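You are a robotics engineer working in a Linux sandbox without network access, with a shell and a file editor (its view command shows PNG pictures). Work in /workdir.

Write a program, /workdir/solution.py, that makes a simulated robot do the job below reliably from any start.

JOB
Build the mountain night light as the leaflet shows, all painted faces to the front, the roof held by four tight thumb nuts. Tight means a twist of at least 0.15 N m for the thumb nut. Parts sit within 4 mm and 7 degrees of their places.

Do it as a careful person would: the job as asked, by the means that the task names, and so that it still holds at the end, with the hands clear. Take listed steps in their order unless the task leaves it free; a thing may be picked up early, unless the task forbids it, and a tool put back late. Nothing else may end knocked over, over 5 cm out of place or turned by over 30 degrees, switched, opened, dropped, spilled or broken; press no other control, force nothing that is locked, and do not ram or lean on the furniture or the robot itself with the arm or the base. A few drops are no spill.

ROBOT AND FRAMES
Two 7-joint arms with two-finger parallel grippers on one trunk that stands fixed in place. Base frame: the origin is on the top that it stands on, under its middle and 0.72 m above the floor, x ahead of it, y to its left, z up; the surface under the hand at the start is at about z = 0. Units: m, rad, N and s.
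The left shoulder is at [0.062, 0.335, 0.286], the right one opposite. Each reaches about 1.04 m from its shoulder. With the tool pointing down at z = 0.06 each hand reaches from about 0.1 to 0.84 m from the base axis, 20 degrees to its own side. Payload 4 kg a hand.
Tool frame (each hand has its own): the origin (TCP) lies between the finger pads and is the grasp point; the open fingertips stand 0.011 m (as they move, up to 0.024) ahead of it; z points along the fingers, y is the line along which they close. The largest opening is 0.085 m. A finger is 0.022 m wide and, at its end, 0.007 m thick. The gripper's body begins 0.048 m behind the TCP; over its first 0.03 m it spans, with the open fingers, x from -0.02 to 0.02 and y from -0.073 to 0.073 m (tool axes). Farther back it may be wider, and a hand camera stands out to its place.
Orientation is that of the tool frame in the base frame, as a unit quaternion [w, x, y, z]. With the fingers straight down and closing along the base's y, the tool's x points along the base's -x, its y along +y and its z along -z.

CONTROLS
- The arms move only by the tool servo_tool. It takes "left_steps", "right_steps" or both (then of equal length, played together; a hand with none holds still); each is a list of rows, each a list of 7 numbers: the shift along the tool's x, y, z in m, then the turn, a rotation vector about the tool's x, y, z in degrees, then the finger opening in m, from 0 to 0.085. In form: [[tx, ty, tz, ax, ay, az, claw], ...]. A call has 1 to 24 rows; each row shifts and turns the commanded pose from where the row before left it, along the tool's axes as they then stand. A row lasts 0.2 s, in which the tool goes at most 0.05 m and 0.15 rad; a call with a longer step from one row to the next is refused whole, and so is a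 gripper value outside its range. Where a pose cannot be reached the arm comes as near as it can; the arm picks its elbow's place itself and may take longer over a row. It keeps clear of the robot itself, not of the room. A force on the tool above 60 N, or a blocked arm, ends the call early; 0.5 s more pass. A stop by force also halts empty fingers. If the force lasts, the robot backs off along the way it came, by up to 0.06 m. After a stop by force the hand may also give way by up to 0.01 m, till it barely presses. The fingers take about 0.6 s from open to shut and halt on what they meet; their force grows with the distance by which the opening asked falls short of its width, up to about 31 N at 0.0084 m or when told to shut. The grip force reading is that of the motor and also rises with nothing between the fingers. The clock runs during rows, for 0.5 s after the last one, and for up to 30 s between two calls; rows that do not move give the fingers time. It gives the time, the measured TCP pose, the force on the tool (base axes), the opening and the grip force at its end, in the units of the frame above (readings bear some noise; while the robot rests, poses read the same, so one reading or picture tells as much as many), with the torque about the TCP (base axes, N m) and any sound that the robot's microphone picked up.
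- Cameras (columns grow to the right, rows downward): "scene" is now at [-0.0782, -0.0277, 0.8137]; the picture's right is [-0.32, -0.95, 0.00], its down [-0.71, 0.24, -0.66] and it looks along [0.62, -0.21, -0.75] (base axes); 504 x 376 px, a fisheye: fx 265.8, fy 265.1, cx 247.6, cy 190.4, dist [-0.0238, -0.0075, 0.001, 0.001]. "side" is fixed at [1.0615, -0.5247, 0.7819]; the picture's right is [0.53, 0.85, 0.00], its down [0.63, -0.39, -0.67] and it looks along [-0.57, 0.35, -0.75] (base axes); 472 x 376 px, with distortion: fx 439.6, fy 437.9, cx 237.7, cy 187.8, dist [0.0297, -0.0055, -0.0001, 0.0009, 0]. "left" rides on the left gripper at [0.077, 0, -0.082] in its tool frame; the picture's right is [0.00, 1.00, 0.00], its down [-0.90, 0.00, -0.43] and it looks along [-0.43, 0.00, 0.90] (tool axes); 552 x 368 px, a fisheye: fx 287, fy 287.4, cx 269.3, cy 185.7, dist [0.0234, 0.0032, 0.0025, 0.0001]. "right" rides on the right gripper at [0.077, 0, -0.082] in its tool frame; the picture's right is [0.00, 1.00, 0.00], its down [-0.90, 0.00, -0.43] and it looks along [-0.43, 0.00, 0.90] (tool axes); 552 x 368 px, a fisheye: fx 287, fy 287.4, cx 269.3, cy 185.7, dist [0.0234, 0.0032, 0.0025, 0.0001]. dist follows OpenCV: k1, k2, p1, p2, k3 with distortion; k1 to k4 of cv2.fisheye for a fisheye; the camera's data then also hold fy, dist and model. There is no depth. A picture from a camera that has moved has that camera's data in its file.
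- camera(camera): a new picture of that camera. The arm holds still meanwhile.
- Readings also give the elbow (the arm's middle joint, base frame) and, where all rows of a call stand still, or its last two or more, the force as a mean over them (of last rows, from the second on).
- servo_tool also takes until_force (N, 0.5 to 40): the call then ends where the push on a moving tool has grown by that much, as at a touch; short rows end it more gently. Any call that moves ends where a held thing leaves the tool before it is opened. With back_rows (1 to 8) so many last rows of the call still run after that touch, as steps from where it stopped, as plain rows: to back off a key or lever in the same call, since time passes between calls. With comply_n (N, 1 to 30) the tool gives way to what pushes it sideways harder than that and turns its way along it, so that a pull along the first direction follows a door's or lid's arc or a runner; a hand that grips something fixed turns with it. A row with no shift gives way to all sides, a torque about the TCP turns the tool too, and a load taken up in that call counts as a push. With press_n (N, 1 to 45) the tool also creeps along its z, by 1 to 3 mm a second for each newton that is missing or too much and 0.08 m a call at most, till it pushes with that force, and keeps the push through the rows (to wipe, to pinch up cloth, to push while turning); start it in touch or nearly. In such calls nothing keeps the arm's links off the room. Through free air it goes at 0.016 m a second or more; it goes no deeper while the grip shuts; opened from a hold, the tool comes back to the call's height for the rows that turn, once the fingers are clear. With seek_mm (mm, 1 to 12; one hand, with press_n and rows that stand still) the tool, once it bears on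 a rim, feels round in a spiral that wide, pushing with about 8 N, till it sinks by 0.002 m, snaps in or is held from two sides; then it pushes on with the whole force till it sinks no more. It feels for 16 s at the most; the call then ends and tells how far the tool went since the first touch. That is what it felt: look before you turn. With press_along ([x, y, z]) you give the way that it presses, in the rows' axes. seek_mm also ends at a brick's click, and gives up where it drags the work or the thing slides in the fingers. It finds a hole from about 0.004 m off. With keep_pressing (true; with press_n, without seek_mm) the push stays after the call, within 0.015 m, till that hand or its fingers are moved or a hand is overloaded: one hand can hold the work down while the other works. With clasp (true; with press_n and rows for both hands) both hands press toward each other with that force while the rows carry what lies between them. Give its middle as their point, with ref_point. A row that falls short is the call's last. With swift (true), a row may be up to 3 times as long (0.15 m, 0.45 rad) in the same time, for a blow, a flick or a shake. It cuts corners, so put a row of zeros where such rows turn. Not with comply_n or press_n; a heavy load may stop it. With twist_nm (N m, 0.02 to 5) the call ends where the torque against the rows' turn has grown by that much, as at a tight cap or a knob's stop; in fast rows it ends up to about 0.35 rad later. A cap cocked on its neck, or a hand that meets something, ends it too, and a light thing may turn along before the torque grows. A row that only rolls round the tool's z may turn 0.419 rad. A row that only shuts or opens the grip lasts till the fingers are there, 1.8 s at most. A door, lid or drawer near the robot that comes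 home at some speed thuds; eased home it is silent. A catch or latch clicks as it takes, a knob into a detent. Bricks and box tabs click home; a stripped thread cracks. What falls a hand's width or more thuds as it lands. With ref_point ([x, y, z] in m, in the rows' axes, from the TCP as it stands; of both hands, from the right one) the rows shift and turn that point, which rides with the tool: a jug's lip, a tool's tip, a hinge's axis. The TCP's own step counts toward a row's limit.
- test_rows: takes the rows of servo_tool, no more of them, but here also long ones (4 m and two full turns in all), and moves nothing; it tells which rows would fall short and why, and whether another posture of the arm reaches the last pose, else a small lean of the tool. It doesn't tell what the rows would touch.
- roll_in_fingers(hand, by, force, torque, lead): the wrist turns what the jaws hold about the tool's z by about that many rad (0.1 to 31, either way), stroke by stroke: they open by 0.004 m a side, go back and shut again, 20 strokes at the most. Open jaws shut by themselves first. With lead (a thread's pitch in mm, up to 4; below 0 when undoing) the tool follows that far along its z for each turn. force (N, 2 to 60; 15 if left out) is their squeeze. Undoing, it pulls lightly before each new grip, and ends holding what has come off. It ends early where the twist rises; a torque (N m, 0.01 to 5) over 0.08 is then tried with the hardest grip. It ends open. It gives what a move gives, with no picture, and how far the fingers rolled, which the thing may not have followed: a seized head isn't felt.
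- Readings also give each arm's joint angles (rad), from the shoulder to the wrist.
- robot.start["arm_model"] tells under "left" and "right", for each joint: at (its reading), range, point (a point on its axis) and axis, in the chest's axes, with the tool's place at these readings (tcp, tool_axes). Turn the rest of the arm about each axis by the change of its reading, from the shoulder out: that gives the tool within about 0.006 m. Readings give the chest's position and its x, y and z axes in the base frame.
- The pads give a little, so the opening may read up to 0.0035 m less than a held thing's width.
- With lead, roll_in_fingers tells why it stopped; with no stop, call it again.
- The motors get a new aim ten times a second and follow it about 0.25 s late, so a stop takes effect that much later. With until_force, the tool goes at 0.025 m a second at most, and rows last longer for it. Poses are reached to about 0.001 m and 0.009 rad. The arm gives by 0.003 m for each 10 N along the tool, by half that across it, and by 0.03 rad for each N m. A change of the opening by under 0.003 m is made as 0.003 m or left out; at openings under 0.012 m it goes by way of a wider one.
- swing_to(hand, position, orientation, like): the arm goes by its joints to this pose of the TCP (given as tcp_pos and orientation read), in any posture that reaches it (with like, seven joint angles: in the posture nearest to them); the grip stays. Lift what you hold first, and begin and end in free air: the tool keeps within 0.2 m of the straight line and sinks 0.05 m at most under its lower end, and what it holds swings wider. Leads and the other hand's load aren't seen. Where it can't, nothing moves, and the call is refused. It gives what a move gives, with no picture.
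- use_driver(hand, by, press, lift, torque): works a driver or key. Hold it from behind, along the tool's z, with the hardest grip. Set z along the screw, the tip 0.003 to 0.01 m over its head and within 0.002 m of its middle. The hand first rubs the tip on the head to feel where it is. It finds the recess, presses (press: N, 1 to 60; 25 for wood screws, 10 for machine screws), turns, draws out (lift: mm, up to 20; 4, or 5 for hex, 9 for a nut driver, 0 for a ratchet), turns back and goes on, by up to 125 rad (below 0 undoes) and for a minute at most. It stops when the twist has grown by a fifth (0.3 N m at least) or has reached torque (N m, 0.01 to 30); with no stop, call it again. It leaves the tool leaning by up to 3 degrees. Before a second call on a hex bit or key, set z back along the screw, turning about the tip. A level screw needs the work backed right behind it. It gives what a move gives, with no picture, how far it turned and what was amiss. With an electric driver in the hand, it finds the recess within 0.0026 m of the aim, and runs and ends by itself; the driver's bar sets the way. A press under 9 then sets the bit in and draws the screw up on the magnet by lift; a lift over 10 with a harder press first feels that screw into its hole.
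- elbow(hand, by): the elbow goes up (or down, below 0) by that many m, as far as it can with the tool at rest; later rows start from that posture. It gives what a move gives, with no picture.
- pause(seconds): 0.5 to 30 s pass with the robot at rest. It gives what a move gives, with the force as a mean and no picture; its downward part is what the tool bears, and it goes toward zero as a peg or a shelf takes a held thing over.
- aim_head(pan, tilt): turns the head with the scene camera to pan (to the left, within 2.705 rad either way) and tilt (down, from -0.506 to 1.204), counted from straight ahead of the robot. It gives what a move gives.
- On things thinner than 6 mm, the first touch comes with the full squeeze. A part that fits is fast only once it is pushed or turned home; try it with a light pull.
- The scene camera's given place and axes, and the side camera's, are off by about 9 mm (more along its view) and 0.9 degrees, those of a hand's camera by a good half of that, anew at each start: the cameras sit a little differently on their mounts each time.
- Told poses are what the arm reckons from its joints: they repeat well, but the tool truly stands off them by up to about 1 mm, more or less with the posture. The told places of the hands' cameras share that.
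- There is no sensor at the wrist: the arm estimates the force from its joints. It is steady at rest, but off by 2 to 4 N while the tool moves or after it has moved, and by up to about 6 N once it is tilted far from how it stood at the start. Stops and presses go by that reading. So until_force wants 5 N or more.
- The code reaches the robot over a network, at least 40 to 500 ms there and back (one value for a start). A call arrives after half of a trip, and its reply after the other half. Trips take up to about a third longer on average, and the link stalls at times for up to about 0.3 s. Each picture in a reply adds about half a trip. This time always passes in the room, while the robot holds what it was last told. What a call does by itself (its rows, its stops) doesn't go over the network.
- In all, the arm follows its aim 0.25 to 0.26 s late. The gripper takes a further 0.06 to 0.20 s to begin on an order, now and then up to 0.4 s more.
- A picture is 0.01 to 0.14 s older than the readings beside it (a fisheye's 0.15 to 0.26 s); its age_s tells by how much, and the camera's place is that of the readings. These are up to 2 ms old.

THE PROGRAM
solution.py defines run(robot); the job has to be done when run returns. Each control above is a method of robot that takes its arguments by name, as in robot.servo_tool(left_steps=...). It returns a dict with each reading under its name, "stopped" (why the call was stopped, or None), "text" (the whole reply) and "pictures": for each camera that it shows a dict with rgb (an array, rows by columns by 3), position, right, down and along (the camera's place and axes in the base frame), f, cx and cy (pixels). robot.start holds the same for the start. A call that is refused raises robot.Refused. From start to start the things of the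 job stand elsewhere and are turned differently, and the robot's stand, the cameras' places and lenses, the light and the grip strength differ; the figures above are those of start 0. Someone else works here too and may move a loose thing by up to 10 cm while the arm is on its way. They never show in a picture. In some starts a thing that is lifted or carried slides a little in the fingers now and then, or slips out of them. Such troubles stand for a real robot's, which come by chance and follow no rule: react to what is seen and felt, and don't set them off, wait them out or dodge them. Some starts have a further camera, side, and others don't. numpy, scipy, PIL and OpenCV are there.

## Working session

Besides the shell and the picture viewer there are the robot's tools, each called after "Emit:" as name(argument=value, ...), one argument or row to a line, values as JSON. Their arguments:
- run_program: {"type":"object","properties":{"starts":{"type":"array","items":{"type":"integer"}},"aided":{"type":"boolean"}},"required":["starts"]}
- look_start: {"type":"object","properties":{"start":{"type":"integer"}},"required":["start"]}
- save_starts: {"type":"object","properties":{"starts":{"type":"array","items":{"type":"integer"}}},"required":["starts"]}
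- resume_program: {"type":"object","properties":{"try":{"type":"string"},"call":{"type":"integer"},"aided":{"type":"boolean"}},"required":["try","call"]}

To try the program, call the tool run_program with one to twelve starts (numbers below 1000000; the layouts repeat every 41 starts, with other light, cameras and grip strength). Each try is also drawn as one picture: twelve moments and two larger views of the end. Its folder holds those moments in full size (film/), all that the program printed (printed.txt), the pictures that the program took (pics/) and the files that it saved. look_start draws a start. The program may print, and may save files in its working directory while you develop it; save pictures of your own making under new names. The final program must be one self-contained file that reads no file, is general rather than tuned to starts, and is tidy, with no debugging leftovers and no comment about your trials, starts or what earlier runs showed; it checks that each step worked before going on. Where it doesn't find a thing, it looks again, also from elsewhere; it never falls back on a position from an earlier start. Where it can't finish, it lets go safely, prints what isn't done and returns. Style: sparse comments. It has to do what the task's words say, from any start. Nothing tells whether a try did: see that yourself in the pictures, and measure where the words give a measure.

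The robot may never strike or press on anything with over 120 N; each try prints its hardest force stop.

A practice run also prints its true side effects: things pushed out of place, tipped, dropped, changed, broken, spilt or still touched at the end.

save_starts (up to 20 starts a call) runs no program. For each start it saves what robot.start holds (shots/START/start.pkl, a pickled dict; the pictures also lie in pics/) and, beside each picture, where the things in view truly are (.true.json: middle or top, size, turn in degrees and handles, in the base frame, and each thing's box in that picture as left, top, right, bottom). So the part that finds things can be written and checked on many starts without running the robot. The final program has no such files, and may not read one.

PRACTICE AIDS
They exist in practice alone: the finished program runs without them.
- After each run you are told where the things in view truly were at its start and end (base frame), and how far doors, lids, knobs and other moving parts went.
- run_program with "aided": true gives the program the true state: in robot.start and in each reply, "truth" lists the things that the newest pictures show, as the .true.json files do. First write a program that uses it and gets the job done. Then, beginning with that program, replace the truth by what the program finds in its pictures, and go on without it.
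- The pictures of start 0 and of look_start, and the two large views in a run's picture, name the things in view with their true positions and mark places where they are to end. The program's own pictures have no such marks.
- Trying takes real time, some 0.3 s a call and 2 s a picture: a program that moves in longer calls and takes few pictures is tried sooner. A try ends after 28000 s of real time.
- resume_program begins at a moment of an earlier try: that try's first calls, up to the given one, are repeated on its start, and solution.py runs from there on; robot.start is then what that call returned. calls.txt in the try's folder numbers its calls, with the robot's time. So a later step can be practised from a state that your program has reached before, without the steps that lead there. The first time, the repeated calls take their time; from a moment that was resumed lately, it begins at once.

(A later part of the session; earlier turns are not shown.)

```bash
cd /workdir && cat src/40_job.py
```

```text
STROKE = 240.0
LIGHTLY, HARD = 11, 44
TIGHT = 0.15


class Builder(Handler):
    """The leaflet's steps."""

    def __init__(self, robot):
        super().__init__(robot)
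        self.worker = None

    def prepare(self):
        self.idle.park()
        self.find_base()
        for arm in (self.arm, self.idle):
            if not arm.mount:
                self.use(arm)
                self.place_camera()
        corners = [self.base.pose * place(x, y) * grip() for x in (-260, 300) for y in (-130, 110)]
        self.worker = min((self.arm, self.idle), key=lambda arm: sum(map(arm.strain, corners)))
        self.use(self.worker)
        shots = self.look_round(0)
        for thing in self.loose:
            self.search(thing, shots)
        self.arm.raise_elbow()

    def fill(self, key, seat, part):
        self.base.load[key] = seat, part
        self.base.model = base_model(self.base.load)

    def shortfall(self, slot):
        """How far over its seat a sheet that is gripped too low has to be let go."""
        tools = [(slot * self.arm.hold).raised(lift) for lift in range(8)]
        return sum(tool(hand_points(SHEET))[:, 2].min() < 0 or gap(tool, self.posts).min() < 0.5 for tool in tools)

    def set_sheet(self, sheet):
        rack, slot = sheet.rack, sheet.slot
        if "screen" in sheet.name:
            slot = min((slot, slot * place(yaw=180)),
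                       key=lambda seat: abs(self.arm.turn_to(self.base.pose * seat * DOWN)[1]))
        if not self.arm.holding:
            self.locate(rack, place(45, np.clip(sheet.stall.p[1] / MM, -70, 70)))
            seats = rack.pose * sheet.stall, self.base.pose * slot
            if self.mishaps:
                self.recover(sheet, seats)
                self.inspect()
            else:
                self.take(sheet, seats[0], self.choose(sheet.holds, *seats))
        short = self.shortfall(slot)
        self.insert(slot, TAB, short)
        self.let_go()
        if short:
            seat = self.base.pose * slot
            self.take(sheet, seat, self.choose(sheet.holds, seat))
            self.inspect()
            return self.set_sheet(sheet)
        del rack.load[sheet.name]
        self.fill(sheet.name, slot, sheet)

    def locate_upright(self, part, *view):
        """Finds the bar or a pillar, and first stands it up if it lies."""
        try:
            self.locate(part, *view, turns=1 + len(self.mishaps) // 3)
        except Missing:
            self.recover(part)
            self.stand_aside()
            self.use(self.worker)
            self.locate(part, *view, turns=1)

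    def bar_is_home(self, seat):
        home = self.base.pose * seat
        fit = Fit([self.arm.look_at(home * place(40), 250)], self.bar.model, home, (1, 1, 5, 0, 5, 0.5))
        log("  bar", show(home.inv() * fit.pose), fit.share)
        return fit.share > 0.6 and apart(home, fit.pose)[0] < 4

    def tip_bar_in(self):
        """Strokes the top of the bar forward, which frees it if it is wedged in the pocket's mouth."""
        arm = self.arm
        over, near, past, low = (self.base.pose * place(0, y, z, roll=-6)
                                 for y, z in ((53, 45), (53, 28), (44, 19), (44, 10)))
        hold = self.choose([grip(yaw=90), grip(yaw=-90)], near)
        arm.claw = 0.0
        arm.travel(over * hold)
        for pose in (near, past, low):
            arm.feel(pose * hold, 8)
            log("  tip", show(self.base.pose.inv() * arm.pose * hold.inv()), arm.force)
        arm.move(over * hold, step=10)

    def set_bar(self):
        """The bar goes in leaning back, clear of the mountain, and rights itself when it is let go."""
        bar, arm = self.bar, self.arm
        x, y, _, _ = SLOTS[bar.name]
        slot, seat = place(x, y - 7.4, -0.5, roll=-16) * place(0, 7.5, bar.hang), place(x, y, bar.hang - TAB)
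        if not arm.holding:
            self.locate_upright(bar, place(20))
            self.take(bar, bar.pose, self.choose(bar.holds[:2], bar.pose, self.base.pose * slot))
        self.insert(slot, 4.4, 0.3)
        arm.move(Pose(self.base.pose.R @ [0, 0.8 * MM, 0]) * arm.aim)
        arm.jaws(arm.width + 4)
        arm.move(arm.aim * place(z=-16), step=3)
        arm.move(arm.aim * place(z=-70), step=20)
        for _ in range(3):
            if self.bar_is_home(seat):
                return self.fill(bar.name, seat, bar)
            self.tip_bar_in()
        raise Trouble("it did not drop into its pocket")

    def set_pillar(self, rod):
        pillar, arm, seat = self.pillar, self.arm, place(*rod, PILLAR_TOP)
        if not arm.holding:
            self.locate_upright(pillar, Pose(), 190)
            poses = pillar.pose, pillar.pose.raised(30), self.base.pose * seat.raised(35)
            self.take(pillar, pillar.pose, self.choose(pillar.holds, *poses))
        self.insert(seat, ROD_TOP, ROD_TOP - 6)
        low = (self.base.pose * seat * arm.hold).raised(23)
        if all(arm.feel(arm.aim.at_height(low.p[2]), force, step=5) for force in (8, 12)) and self.height_over(low) > 8:
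            self.stand_aside()
            raise Trouble("it does not slide down its rod")
        self.let_go()
        pillar.pose = None
        self.fill(rod, seat, pillar)

    def set_roof(self):
        roof, arm, seat = self.roof, self.arm, place(z=ROOF_TOP)
        if not arm.holding:
            self.watch_base(lambda: arm.look_at(self.base.pose * place(60), 290))
            self.locate(roof, place(60))
            poses = roof.pose, roof.pose.raised(150), self.base.pose * seat.raised(20)
            self.take(roof, roof.pose, self.choose(roof.holds, *poses))
        self.insert(seat, ROD_TOP - PILLAR_TOP)
        self.let_go()
        self.base.model, self.base.load = roof_model(ROOF_TOP), {}
        walls = [(x, y, ROOF_TOP - z) for x in range(-90, 91, 10) for y in range(-70, 71, 10) for z in (0, 30, 60)]
        self.posts = np.vstack([self.posts, np.array(walls) * MM])

    def rod_seat(self, rod):
        """The pose of a nut that is screwed down, with the heading at which the wrist begins a stroke."""
        seat = place(*rod, NUT_TOP)
        return seat * place(yaw=self.arm.slack(self.base.pose * seat) + STROKE / 2)

    def watch_roof(self):
        self.watch_base(lambda: self.arm.look_at(self.base.pose * place(40), 400))

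    def set_nut(self, rod):
        nut, arm = self.nut, self.arm
        if not arm.holding:
            self.watch_roof()
            self.locate(nut)
            self.take(nut, nut.pose, self.choose(nut.holds, nut.pose, nut.pose.raised(30), avoid=nut.spots))
            heading = place(yaw=arm.hold.yaw)
            self.source, arm.hold = self.source * heading, heading.inv() * arm.hold
        self.insert(self.rod_seat(rod), ROD_TOP - ROOF_TOP, 6.2)
        self.let_go()
        nut.pose = None
        self.base.load[rod] = place(*rod, NUT_TOP), nut

    def stroke(self, top):
        """Spins a nut with the shut fingertips pressed on it, and tells how far over `top` it then stands."""
        arm = self.arm
        rows = arm.rows_to(top.at_height(arm.aim.p[2])) + arm.rows_still(0, 3) + arm.rows_round(STROKE)
        arm.send(rows, press_n=LIGHTLY)
        height, astray = self.height_over(top), np.hypot(*(arm.pose.p - top.p)[:2]) / MM
        log("  stroke", (arm.pose.p - top.p) / MM, arm.force, arm.twist)
        arm.ease_off(top, LIGHTLY, -STROKE)
        if not -3 < height < 9 or astray > 8:
            raise Trouble("the fingers missed the nut")
        return height

    def screw_down(self, rod):
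        if self.mishaps:
            self.watch_roof()
        top, heights = self.base.pose * self.rod_seat(rod) * grip(), [np.inf] * 2
        self.arm.claw = 0.0
        self.arm.travel(top.raised(12), top.p[2] / MM + 12)
        for _ in range(18):
            heights.append(self.stroke(top))
            if heights[-1] < 1.5 and heights[-3] - heights[-1] < 0.7:
                return
        raise Trouble("the nut does not run down its rod")

    def share_nut(self, rod):
        """The arm that tightens a nut, its pose on the base, and the pose in which the other holds the roof down."""
        base, nut, options = self.base.pose, place(*rod, NUT_TOP), []
        for (arm, helper), y, yaw in product(permutations((self.arm, self.idle)), (-25, 25), range(0, 360, 15)):
            press = place(-62 * np.sign(rod[0]), y, ROOF_TOP) * grip(0, 4, 30, yaw)
            wrist, other = (base * nut * grip())(WRIST), (base * press)(WRIST)
            between = cdist(np.linspace(arm.shoulder, wrist)[:, :2], np.linspace(helper.shoulder, other)[:, :2]).min()
            cost = (max(np.linalg.norm(wrist - arm.shoulder), 0.65) / MM + 5 * helper.strain((base * press).raised(40))
                    + abs(helper.turn_to(base * press)[1]) / 10 - min(between / MM, 230) / 2)
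            for heading in (25, 70, -20, -65):
                top = nut * grip(yaw=arm.slack(base * nut) + heading)
                room = min(gap(top * place(yaw=turn), press(hand_points(0)[::3])).min() for turn in (0, 25, 50))
                options.append((cost - 2 * min(room, 40), arm, top, press))
        return min(options, key=lambda option: option[0])[1:]

    def wind(self, angle, back):
        """Turns a nut with the hardest grip and gives the torque at the end."""
        arm = self.arm
        arm.jaws(0)
        arm.send(arm.rows_round(angle, step=2))
        log("  wound", angle, arm.width, arm.squeeze, arm.force, arm.twist)
        torque = arm.shed(30)
        log("  shed", torque, arm.force)
        arm.send(arm.rows_round(-back))
        return torque

    def bear_down(self, top):
        """Turns a nut with the fingertips pressed ever harder on its middle, and gives the torque at the end."""
        arm, torque = self.arm, 0.0
        arm.jaws(8)
        unloaded = arm.force
        with suppress(Trouble):  # an outstretched arm cannot press this hard
            for presses, opening in (((LIGHTLY, 22, 33, 38, 38, 38), 12), ((HARD,) * 3, 15)):
                for press in presses:
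                    shift = 0.5 * (top.p - arm.pose.p) + 0.3 * MM * (arm.force - unloaded)
                    arm.send(arm.rows_to(Pose(shift * [1, 1, 0]) * arm.aim * place(yaw=5), turn=2), press_n=press)
                log("  pressed", press, (arm.pose.p - top.p) / MM, arm.force, arm.width, arm.twist)
                shed = arm.shed(opening)
                log("  shed", shed, arm.force, arm.width)
                torque = max(torque, shed)
        arm.ease_off(top, HARD)
        return torque

    def turn_tight(self, top):
        self.arm.move(top.raised(-9), step=4)
        torques = [self.wind(angle, 19) for angle in (50, 15, 15, 15, 15, 15, 15)]
        self.arm.move(top.raised(4))
        log("SWEEP", np.array(torques), self.bear_down(top))
        return 1.0

    def tighten(self, rod):
        """Turns a nut tight while the other hand holds the work down."""
        if self.mishaps:
            self.screw_down(rod)
        arm, top, press = self.share_nut(rod)
        self.use(arm)
        self.watch_roof()
        helper, top, press = self.idle, self.base.pose * top, self.base.pose * press
        arm.claw, helper.claw = 32 * MM, 0.0
        arm.travel(top.raised(8))
        arm.raise_elbow()
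        away = helper.within_reach(press * place(z=-120))
        helper.travel(away, 330)
        helper.move(press.raised(8))
        helper.send(helper.rows_still(0, 10), press_n=LIGHTLY, press_along=(-press.R[2]).tolist(), keep_pressing=True)
        log("  held", helper.side, (helper.pose.p - press.p) / MM, helper.force)
        torque = self.turn_tight(top)
        helper.ease_off(press, LIGHTLY)
        helper.move(away)
        helper.park()
        if torque < TIGHT:
            raise Trouble("the nut does not come tight")

    def steps(self):
        sheets = [(sheet.name, self.set_sheet, sheet) for sheet in self.sheets]
        yield "survey", self.prepare
        yield from sheets[:7]
        yield "light bar", self.set_bar
        yield from sheets[7:]
        for number, rod in enumerate(RODS, 1):
            yield f"pillar {number}", self.set_pillar, rod
        yield "roof", self.set_roof
        for number, rod in enumerate(RODS, 1):
            yield f"nut {number}", self.set_nut, rod
            yield f"screwing down nut {number}", self.screw_down, rod
        for number, rod in enumerate(RODS, 1):
            yield f"tightening nut {number}", self.tighten, rod

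    def clear_idle(self):
        """Parks the idle arm, after the other if that is in its way."""
        try:
            self.idle.park()
        except Trouble:
            self.arm.park()
            self.idle.park()

    def back_off(self):
        """Draws both hands out of the work."""
        with suppress(Trouble):
            if not self.arm.holding and self.arm.width > self.arm.claw / MM + 2:
                self.arm.jaws(self.arm.width + 8)
            self.clear_idle()
        with suppress(Trouble):
            if self.awkward and self.arm.holding:
                self.put_down(self.source)
            self.awkward = False
            self.arm.move(self.arm.within_reach(self.arm.aim.raised(30)), step=10)
        self.arm.raise_elbow()

    def attempt(self, step, *details):
        """Does a step, and goes at it again after a mishap."""
        self.mishaps, stuck = [], False
        while True:
            try:
                if stuck or self.arm.reversed:
                    self.arm.park()
                if not self.arm.holding:
                    self.use(self.worker)
                return step(*details)
            except Trouble as trouble:
                log("TROUBLE", trouble)
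                stuck = isinstance(trouble, OutOfReach)
                self.mishaps.append(str(trouble))
                self.back_off()
                if len(self.mishaps) > (2 if isinstance(trouble, Missing) else 7):
                    raise

    def finish(self):
        """Puts down what is still held and takes both hands clear."""
        with suppress(Trouble):
            if self.arm.holding:
                self.put_down(self.source)
        for clear in (self.clear_idle, self.arm.park):
            with suppress(Trouble):
                clear()
```

```bash
cd /workdir && cat src/dev.py src/90_run.py tools/build.sh && wc -l src/*
```

```text
# ---- development hooks ----
import pickle, json, time, os, traceback
np.set_printoptions(suppress=True, precision=2, linewidth=170)
def show(p): return np.r_[p.p*1000,Rotation.from_matrix(p.R).as_euler('ZYX',degrees=True)].round(2)
SPY=None
LOGF=None
def log(*a):
    global LOGF
    LOGF=LOGF or open('log.txt','w')
    print(f"[{SPY.n} {SPY.t:.0f}s]" if SPY else "", *[round(float(v),2) if isinstance(v,(float,np.floating)) else v for v in a], file=LOGF, flush=True)
class Spy:
    def __init__(s,robot,n=0):
        s.truths=[]; s.r=robot; s.side='right'; s.n=n; s.t=robot.start['t']; s.start=robot.start; s.Refused=robot.Refused; s.trace=open('trace.txt','w')
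    def __getattr__(s,name):
        f=getattr(s.r,name)
        def call(**k):
            r=f(**k); s.n+=1; s.t=r.get('t',s.t)
            if name=='roll_in_fingers': s.last_stop=r.get('stopped')
            o={a:(len(b) if a.endswith('steps') else b) for a,b in k.items()}
            side='left' if 'left_steps' in k or k.get('hand')=='left' else 'right' if 'right_steps' in k or k.get('hand')=='right' else getattr(s,'side','right')
            s.side=side
            notes=[l for l in r['text'].split('\n') if not l.startswith(('left_','right_','chest','head pan','t:'))]
            print(s.n,s.t,name,o,*[r.get(side+'_'+q) for q in ('tcp_pos','wrist_force','torque','gripper_width','grasp_force','joint angles')],r.get('stopped'),notes if name!='camera' else '',file=s.trace,flush=True)
            if name=='camera': s.truths.append(r.get('truth'))
            if s.t>DEV.get('cap',2300): raise RuntimeError('dev time cap')
            if r.get('truth') and name=='camera': print('    truth',[(t['name'],t['centre'],t['yaw'],t['tilt']) for t in r['truth']],file=s.trace,flush=True)
            return r
        return call
PK=lambda p: p and (p.p,p.R)
UP=lambda p: p and Pose(*p)
def all_things(b): return {t.name:t for t in (b.base,*b.loose,*b.sheets)}
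def state_of(b):
    return dict(things={k:(PK(t.pose),[PK(p) for p in t.spots],{q:(PK(s),o.name) for q,(s,o) in t.load.items()}) for k,t in all_things(b).items()},roofed=len(b.posts)>600,posts=b.posts,
        arms=[dict(side=a.side,mount=PK(a.mount),aim=PK(a.aim),claw=a.claw,holding=a.holding,hold=PK(a.hold),part=a.part and a.part.name) for a in (b.arm,b.idle)],
        worker=b.worker and b.worker.side,source=PK(b.source),mishaps=b.mishaps,n=SPY and SPY.n)
def dump_state(b,name): pickle.dump(state_of(b),open(f'state_{name.replace(" ","_")}.pkl','wb'))
def set_state(b,d):
    T=all_things(b)
    for k,(p,spots,load) in d['things'].items(): T[k].pose,T[k].spots,T[k].load=UP(p),[UP(x) for x in spots],{q:(UP(s),T[o]) for q,(s,o) in load.items()}
    b.base.model=roof_model(ROOF_TOP) if d['roofed'] else base_model(b.base.load); b.posts=d['posts']; b.source=UP(d['source']); b.mishaps=d['mishaps']
    if b.arm.side!=d['arms'][0]['side']: b.arm,b.idle=b.idle,b.arm
    for a,x in zip((b.arm,b.idle),d['arms']):
        a.mount,a.aim,a.hold,a.claw,a.holding,a.part=UP(x['mount']),UP(x['aim']),UP(x['hold']),x['claw'],x['holding'],T.get(x['part'])
        if a.side==d['worker']: b.worker=a
    return d['n']
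def load_state(b,path): return set_state(b,pickle.load(open(path,'rb')))
STEP=None
def dev_save(b,shots,tools=None,kind='insp',**more):
    pack=lambda s,t: dict(rgb=s.rgb.astype(np.uint8),told=PK(s.told),eye=PK(s.eye),tool=PK(s.tool),focal=s.focal,centre=s.centre,dist=s.dist,opening=s.opening,carrier=PK(t))
    pickle.dump(dict(step=STEP,shots=[pack(s,t) for s,t in zip(shots,tools or [None]*99)],truth=SPY.truths[-len(shots):],state=state_of(b),**more),open(f'{kind}_{SPY.n:04d}.pkl','wb'))
def dev_taken(b):
    if DEV.get('inspect') and b.arm.part in b.sheets: b.inspect()
    if STEP in DEV.get('drop',()) and not b.mishaps:
        drop_now(b,np.random.default_rng(int(b.arm.pose.p[0]*1e6))); raise Trouble('dropped on purpose')
def drop_now(b,rng):
    arm=b.arm; off=b.source.R@[rng.uniform(-4,4),rng.choice([-1,1])*rng.uniform(3,7),0]*MM
    arm.move(Pose(off)*arm.aim); rows=arm.rows_to(arm.within_reach(arm.aim.raised(150)),30); k=rng.integers(0,2)
    for r in rows[k:]: r[6]=(b.arm.part.width+6)*MM
    arm.claw=rows[-1][6]; arm.holding=None; arm.send(rows); arm.heed(); log('dropped at row',k)
def bar_probe(b):
    seat=place(0,40.5,14); b.bar_is_home(seat); b.tip_bar_in(); b.bar_is_home(seat)
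def noise(b):
    a=b.arm; rec=lambda:(a.twist,wrap(a.pose.yaw-a.aim.yaw))
    for still in (0,3,10,20):
        out=[]
        for i in range(16):
            a.send(a.rows_to(a.aim*place(yaw=5 if still in(0,10) else -5),turn=2)+a.rows_still(85,still)); out.append(rec())
        log('still',still,*np.array(out).T)
    log(a.reply['text'])
    for sec in (0.5,3):
        out=[]
        for i in range(16): a.read(a.robot.pause(seconds=sec)); out.append(rec())
        log('pause',sec,*np.array(out).T)
    log(a.reply['text'])
    out=[]
    for i in range(16): a.jaws(20+10*(i%2)); out.append(rec())
    log('jaws',*np.array(out).T)
def undo(b,top):
    b.arm.move((top*place(yaw=50)).raised(-9),step=4)
    log('UNDO',np.array([b.wind(-a,-a+3) for a in (3,5,5,8,8,8,8,12,12,15,15)])); b.arm.move(top.raised(4)); return 1
def undo_test(b):
    Builder.turn_tight=undo
    for k in DEV['undo']: log('== undo',k); b.attempt(b.tighten,RODS[k-1])
_back=Builder.back_off
def back_off(b): _back(b); dump_state(b,f'{STEP}+{len(b.mishaps)}'); log('== ',f'{STEP}+{len(b.mishaps)}')
Builder.back_off=back_off
Builder.dev_save=dev_save; Builder.dev_taken=dev_taken
def run(robot):
    global SPY,STEP
    t0=time.time(); cfg=DEV; cfg.update(cfg.get('per',{}).get(os.getcwd().split('start')[-1],{}))
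    SPY=Spy(robot); b=Builder(SPY); skip=cfg.get('from')
    if skip: SPY.n=load_state(b,f"/workdir/runs/{cfg['run']}/state_{skip.replace(' ','_')}.pkl")
    kept=b.mishaps if skip and '+' in skip else []; skip=skip and skip.split('+')[0]
    def again(step,*a):
        b.mishaps+=kept; kept.clear(); return step(*a)
    try:
        SPY.side=b.arm.side; STEP=skip
        if cfg.get('alone'): return globals()[cfg['alone']](b)
        for name,*step in b.steps():
            if skip and name!=skip: continue
            skip=None; STEP=name
            if cfg.get('only') and name!=cfg.get('until') and not name.startswith(tuple(cfg['only'])): continue
            if name==cfg.get('until'): dump_state(b,name); log('STOP before',name); break
            dump_state(b,name); log('==',name)
            if name in cfg.get('swap',{}): step=[lambda: globals()[cfg['swap'][name]](b)]
            try: b.attempt(again,*step)
            except Trouble as e:
                if not cfg.get('drop'): raise
                log('FAILED',e); print('FAILED',end=' ')
                with suppress(Trouble):
                    if b.arm.holding: b.put_down(b.source)
                for r in b.racks: r.load.pop(name,None)
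            if b.mishaps: print(name,len(b.mishaps),'mishaps;',end=' ')
        else: print('ALL DONE'); cfg.get('undo') and undo_test(b); b.finish()
    except Trouble as e: log('GAVE UP',e); print('GAVE UP',STEP,e); b.finish()
    except Exception: log(traceback.format_exc()); print(STEP,traceback.format_exc()[-200:])
    log('real',time.time()-t0)


def run(robot):
    builder = Builder(robot)
    steps = list(builder.steps())
    try:
        while steps:
            builder.attempt(*steps[0][1:])
            name = steps.pop(0)[0]
            if builder.mishaps:
                print(f"Done after a mishap: {name} ({'; '.join(builder.mishaps)}).")
    except (Trouble, robot.Refused) as trouble:
        print(f"Stopped at {steps[0][0]}: {trouble}. Not done: {', '.join(step[0] for step in steps)}.")
    builder.finish()
#!/bin/bash
# usage: build.sh final | build.sh '{"run":"007_start0","from":"hill","until":"sky"}'
cd /workdir
if [ "$1" = final ]; then cat src/[1-4]*.py src/90_run.py | grep -vE '^\s*(log\(|self\.dev_)' > solution.py
else cat src/[1-4]*.py src/dev.py > solution.py; echo "DEV=${1:-{\}}" >> solution.py; fi
python3 -m py_compile solution.py && wc -l solution.py
  315 src/10_core.py
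  304 src/20_vision.py
  196 src/25_stray.py
  175 src/30_kit.py
  142 src/35_scene.py
  308 src/38_hands.py
  318 src/40_job.py
   14 src/90_run.py
  119 src/dev.py
   45 src/explore_lib.py
 1936 total
```

```bash
cd /workdir && tools/build.sh '{"cap":1750,"undo":[1,4],"only":["survey","pillar","roof","nut","screwing","tightening"],"per":{"40":{"only":0,"until":"left screen","cap":1500}}}' && tail -1 solution.py && python3 -c "
import importlib.util
s=importlib.util.spec_from_file_location('s','solution.py'); m=importlib.util.module_from_spec(s); s.loader.exec_module(m); print(m.DEV)" && timeout 500 python3 tools/fake.py 32 2>&1 | tail -5; cat src/10_core.py
```

```text
1878 solution.py
DEV={"cap":1750,"undo":[1,4],"only":["survey","pillar","roof","nut","screwing","tightening"],"per":{"40":{"only":0,"until":"left screen","cap":1500}}}
{'cap': 1750, 'undo': [1, 4], 'only': ['survey', 'pillar', 'roof', 'nut', 'screwing', 'tightening'], 'per': {'40': {'only': 0, 'until': 'left screen', 'cap': 1500}}}
32 43 left 1153 {'jump': (15, 'nut 1'), 'swivel': (67, 'survey'), 'j6': (100, 'pillar 4'), '-j6': (-8, 'tightening nut 4'), '-j2': (11, 'tightening nut 4'), 'flip': ('right', 'tightening nut 2')}
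"""Builds the mountain night light in the leaflet's order."""
from contextlib import suppress
from copy import copy
from functools import cache
from itertools import permutations, product

import cv2
import numpy as np
from scipy.ndimage import map_coordinates, maximum_filter
from scipy.optimize import least_squares
from scipy.spatial import KDTree
from scipy.spatial.distance import cdist
from scipy.spatial.transform import Rotation

MM = 0.001


class Trouble(Exception):
    """A step did not work."""


class Missing(Trouble):
    """Something was not found."""


class OutOfReach(Trouble):
    """An arm could not go on."""


class Pose:
    def __init__(self, p=(0, 0, 0), R=None):
        self.p = np.array(p, float)
        self.R = np.eye(3) if R is None else np.array(R, float)

    def __mul__(self, other):
        return Pose(self.p + self.R @ other.p, self.R @ other.R)

    def __call__(self, points):
        return np.asarray(points, float) @ self.R.T + self.p

    def inv(self):
        return Pose(-self.R.T @ self.p, self.R.T)

    def raised(self, millimetres):
        return Pose(self.p + [0, 0, millimetres * MM], self.R)

    def at_height(self, z):
        return Pose([self.p[0], self.p[1], z], self.R)

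    @property
    def yaw(self):
        return float(np.degrees(np.arctan2(self.R[1, 0], self.R[0, 0])))


def rotvec(R):
    return Rotation.from_matrix(R).as_rotvec()


def place(x=0.0, y=0.0, z=0.0, yaw=0.0, pitch=0.0, roll=0.0):
    """A pose from millimetres and degrees."""
    R = Rotation.from_euler("ZYX", [yaw, pitch, roll], degrees=True).as_matrix()
    return Pose(np.array([x, y, z]) * MM, R)


def nudge(v):
    """A small motion: three shifts in millimetres and a rotation vector in degrees."""
    return Pose(np.array(v[:3]) * MM, Rotation.from_rotvec(v[3:], degrees=True).as_matrix())


def apart(a, b):
    """The distance in millimetres and the angle in degrees between two poses."""
    return np.linalg.norm(a.p - b.p) / MM, np.degrees(np.linalg.norm(rotvec(a.R.T @ b.R)))


def wrap(angle, period=360.0):
    return (angle + period / 2) % period - period / 2


DOWN = place(roll=180)
TIP = 24.3
WRIST = np.array([0, 0, -0.3095])
NEAREST, FARTHEST = 0.26, 0.72
UPPER_ARM, FOREARM = 0.42, 0.315
EASY_POSTURE = [0.0, 0.3, 0.5, 1.35, 0.0, 1.6, 0.0]
TRAVEL = 200.0
LEANS = (0, 4, -4, 8, -8, 12, -12, 16, 20)
LENS = Pose([0.077, 0, -0.082], np.array([[0, 1, 0], [-0.9026, 0, -0.4304], [-0.4304, 0, 0.9026]]).T)
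SIGHT = Pose(LENS.p).inv()


def tip_at(opening):
    """How far the fingertips stand ahead of the TCP."""
    return 11.0 + 57.15 * (np.sqrt(1 - ((opening / 2 - 5.7) / 57.15) ** 2) - 0.762)


class Arm:
    """One arm. Rows are relative to the commanded pose, so that pose is tracked as `aim`.

    While it carries a `part`, `holding` is the jaws' width and `hold` is the tool's pose on the part.
    """

    def __init__(self, robot, side):
        self.robot, self.side = robot, side
        model = robot.start["arm_model"][side]
        self.shoulder = np.add(robot.start["chest position"], model["point"][1])
        self.sense = np.sign(np.dot(model["axis"][6], model["tool_axes"][2]))
        self.rest = place(380, 560 * np.sign(self.shoulder[1]), 400, 80 * np.sign(self.shoulder[1])) * DOWN
        self.read(robot.start)
        self.aim, self.claw = self.pose, 0.085
        self.mount = self.holding = self.part = self.hold = None

    def read(self, reply):
        get = lambda name: reply[f"{self.side}_{name}"]
        w, x, y, z = get("orientation")
        self.pose = Pose(get("tcp_pos"), Rotation.from_quat([x, y, z, w]).as_matrix())
        self.force = np.array(get("wrist_force"))
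        self.twist, self.squeeze = get("torque")[2], get("grasp_force")
        self.joints = np.array(get("joint angles"))
        self.reversed = self.joints[1] < 0 and abs(self.joints[0]) > 1.0
        self.width = get("gripper_width") / MM
        self.reply = reply
        return reply

    def heed(self, shift=0.5, turn=0.2):
        """Draws the aim toward the measured pose, which scatters round the commanded one."""
        off = Rotation.from_rotvec(turn * rotvec(self.aim.R.T @ self.pose.R))
        self.aim = Pose(self.aim.p + shift * (self.pose.p - self.aim.p), self.aim.R @ off.as_matrix())

    def strain(self, pose):
        """By how many millimetres a pose lies outside the arm's easy reach."""
        span = np.linalg.norm(pose(WRIST) - self.shoulder)
        return max(NEAREST - span, span - FARTHEST, 0.0) / MM

    def cramp(self, pose):
        """The strain on the way to a pose, and more if the wrist bends too far or comes near the other shoulder."""
        cramps = []
        for tool in (pose, self.within_reach((pose * place(z=-70)).at_height(0.26))):
            way = tool(WRIST) - self.shoulder
            span = np.linalg.norm(way)
            dip = np.arccos(np.clip((span ** 2 + FOREARM ** 2 - UPPER_ARM ** 2) / (2 * span * FOREARM), -1, 1))
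            forearm = Rotation.from_euler("ZY", [np.arctan2(way[1], way[0]), dip - np.arcsin(way[2] / span)])
            bend = np.degrees(np.arccos(forearm.apply([1, 0, 0]) @ tool.R[:, 2]))
            room = np.hypot(*(tool(WRIST) - self.shoulder * [1, -1, 1])[:2]) / MM
            cramps.append(self.strain(tool) + 3 * max(bend - 111, 0.0) + max(280 - room, 0.0))
        return max(cramps)

    def within_reach(self, pose, easy=False):
        """The nearest pose of the same height in reach; an easy one also keeps the elbow ahead of the shoulder."""
        way = pose(WRIST) - self.shoulder
        out = np.clip(np.linalg.norm(way), NEAREST, FARTHEST) ** 2 - way[2] ** 2
        if easy:
            out = max(out, (FOREARM + 0.06) ** 2 - (way[2] - UPPER_ARM) ** 2)
        stretch = np.sqrt(out) / np.hypot(*way[:2]) - 1
        return Pose(pose.p + way * [stretch, stretch, 0], pose.R)

    def turn_to(self, goal):
        """The turn about the vertical to a goal, the way round that the wrist allows, and the wrist's angle there."""
        here, there = (np.degrees(np.arctan2(*(pose(WRIST) - self.shoulder)[1::-1])) for pose in (self.aim, goal))
        turn = wrap(goal.yaw - self.aim.yaw)
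        joint = np.degrees(self.joints[6]) - self.sense * (turn - wrap(there - here))
        return turn + self.sense * (joint - wrap(joint)), wrap(joint)

    def slack(self, spot):
        """The heading over a spot at which the wrist is in the middle of its range."""
        return self.sense * self.turn_to(spot * DOWN)[1]

    def rows_to(self, goal, step=40.0, turn=8.0):
        start = self.aim
        spin = rotvec(start.R.T @ goal.R)
        distance, angle = apart(start, goal)
        n = max(1, int(np.ceil(max(distance / step, angle / turn) - 1e-6)))
        rows = []
        for i in range(n):
            R = start.R @ Rotation.from_rotvec(spin * i / n).as_matrix()
            rows.append([*(R.T @ (goal.p - start.p) / n), *np.degrees(spin / n), self.claw])
        self.aim = goal
        return rows

    def rows_round(self, angle, sink=0.0, step=12.0):
        """Rows that roll the tool clockwise about its own axis while it sinks by some millimetres."""
        n = max(1, round(abs(angle) / step))
        self.aim = self.aim * place(z=sink, yaw=angle)
        return [[0, 0, sink * MM / n, 0, 0, angle / n, self.claw]] * n

    def rows_still(self, opening, count=1):
        self.claw = opening * MM
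        return [[0, 0, 0, 0, 0, 0, self.claw]] * count

    def send(self, rows, **options):
        """Plays rows and tells whether the touch or twist that was asked for ended them."""
        stopped = ""
        for i in range(0, len(rows), 24):
            steps = [[float(v) for v in row] for row in rows[i:i + 24]]
            reply = self.read(self.robot.servo_tool(**{f"{self.side}_steps": steps}, **options))
            stopped = reply["stopped"]
            if stopped:
                self.heed(1.0, 0.0 if "as was asked" in stopped else 1.0)
                break
        if self.holding and self.width < self.holding - 2.5:
            self.holding = None
            self.part.trail.append(self.pose.p)
            raise Trouble("it slipped out of the fingers")
        if stopped and "asked" not in stopped:
            raise Trouble(stopped)
        if "out of reach" in self.reply["text"] and max(apart(self.aim, self.pose)) > 2.5:
            self.heed(1.0, 1.0)
            raise OutOfReach("a pose is out of reach")
        return bool(stopped)

    def move(self, *goals, step=40.0, turn=8.0):
        self.send([row for goal in goals for row in self.rows_to(goal, step, turn)])
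        self.heed()

    def feel(self, goal, force, step=1.0):
        """Goes toward a pose and tells whether the tool met something."""
        return self.send(self.rows_to(goal, step), until_force=force)

    def ease_off(self, spot, force, roll=0.0):
        """Ends a press on a spot, for which the commanded pose has sunk by up to a millimetre a newton."""
        clear = Pose(spot.p, self.aim.R).at_height(self.aim.p[2]).raised(force + 4)
        self.send(self.rows_to(clear, step=7) + self.rows_round(roll))
        self.aim = self.aim.at_height(self.pose.p[2])
        self.heed()

    def travel(self, goal, height=TRAVEL):
        """Rises to `height` millimetres, crosses over to a pose and comes down to it."""
        start = self.within_reach(self.aim.at_height(max(height * MM, self.aim.p[2])))
        end = self.within_reach(goal.at_height(max(height * MM, goal.p[2])))
        turn = self.turn_to(end)[0]
        lean = rotvec((place(yaw=turn).R @ start.R).T @ end.R)
        way = [Pose(start.p + (end.p - start.p) * s,
                    place(yaw=turn * s).R @ start.R @ Rotation.from_rotvec(lean * s).as_matrix())
               for s in np.linspace(0, 1, 2 + int(abs(turn) / 90))]
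        way = [self.aim, *way, goal]
        self.move(*[b for a, b in zip(way, way[1:]) if max(apart(a, b)) > 0.01] or [goal])

    def raise_elbow(self):
        with suppress(self.robot.Refused):
            self.read(self.robot.elbow(hand=self.side, by=0.2))

    def swing(self, goal):
        """Goes by its joints to a pose in free air, into an easy posture."""
        quaternion = np.roll(Rotation.from_matrix(goal.R).as_quat(), 1)
        with suppress(self.robot.Refused):
            self.read(self.robot.swing_to(hand=self.side, position=goal.p.tolist(), orientation=quaternion.tolist(),
                                          like=EASY_POSTURE))
        self.heed(1.0, 1.0)

    def untangle(self):
        """Gets from a posture that has no way on into the free air ahead of the shoulder."""
        ahead = place(450, self.rest.p[1] / MM / 4, 400)
        with suppress(OutOfReach):
            self.move(ahead * place(yaw=self.aim.yaw) * DOWN, step=20)
        if self.pose.p[2] > 0.25:
            self.swing(ahead * DOWN)

    def park(self):
        """Goes out of the way, and turns the shoulder back if it has come to face the rear."""
        try:
            self.travel(self.rest, 400 if self.holding else 330)
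        except OutOfReach:
            self.untangle()
            self.travel(self.rest, 400)
        self.heed(1.0, 1.0)
        if self.reversed:
            self.swing(self.rest)

    def jaws(self, opening):
        self.holding = None
        self.send(self.rows_still(opening, 3))

    def shed(self, opening):
        """Opens the jaws and gives the torque that they let go of; its reading is steady only while the arm rests."""
        loaded = self.twist
        self.jaws(opening)
        return loaded - self.twist

    def grasp(self, width, doubt=1.5):
        self.jaws(0)
        log("  gripped", show(self.aim.inv() * self.pose), self.width, self.squeeze, self.force)
        if self.width < 2 or abs(self.width - width) > doubt:
            self.jaws(min(max(self.width + 4, width + 10), 85))
            raise Trouble("the fingers did not close on it")
        self.holding = self.width
        self.heed()

    def look(self):
        self.read(self.robot.pause(seconds=0.5))
        self.heed(0.5, 0.3)
        picture = self.robot.camera(camera=self.side)["pictures"][self.side]
        shot = Shot(picture, self.mount or Pose(), self.pose, self.width)
        if self.holding:
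            shot.blockers.append(Box(self.pose * self.hold.inv(), *self.part.box))
        return shot

    def look_at(self, spot, height, leans=LEANS):
        """A picture from `height` millimetres over a spot, with the hand heading as the spot does."""
        poses = [spot * place(z=height, pitch=-lean) * DOWN * SIGHT for lean in leans]
        pose = min((pose.at_height(max(pose.p[2], TRAVEL * MM)) for pose in poses), key=self.strain)
        self.travel(self.within_reach(pose, easy=True))
        return self.look()

    def look_closely(self, point):
        """Pictures of a place from all sides."""
        spot = place(*point[:2] / MM, 25, np.degrees(np.arctan2(*(point - self.shoulder)[1::-1])))
        middle, shots, self.claw = self.slack(spot), [], 85 * MM
        for yaw in (-140, -70, 0, 70, 140):
            poses = [spot * place(pitch=lean) * place(yaw=middle + yaw) * place(130, 0, 270) * DOWN * SIGHT
                     for lean in (0, 6, -6, 12, -12, 18, 24)]
            poses = [pose.at_height(max(pose.p[2], TRAVEL * MM)) for pose in poses]
            pose = min(poses, key=lambda pose: round(apart(pose, self.within_reach(pose, easy=True))[0]))
            self.travel(self.within_reach(pose, easy=True))
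            self.raise_elbow()
            shots.append(self.look())
        return shots
```

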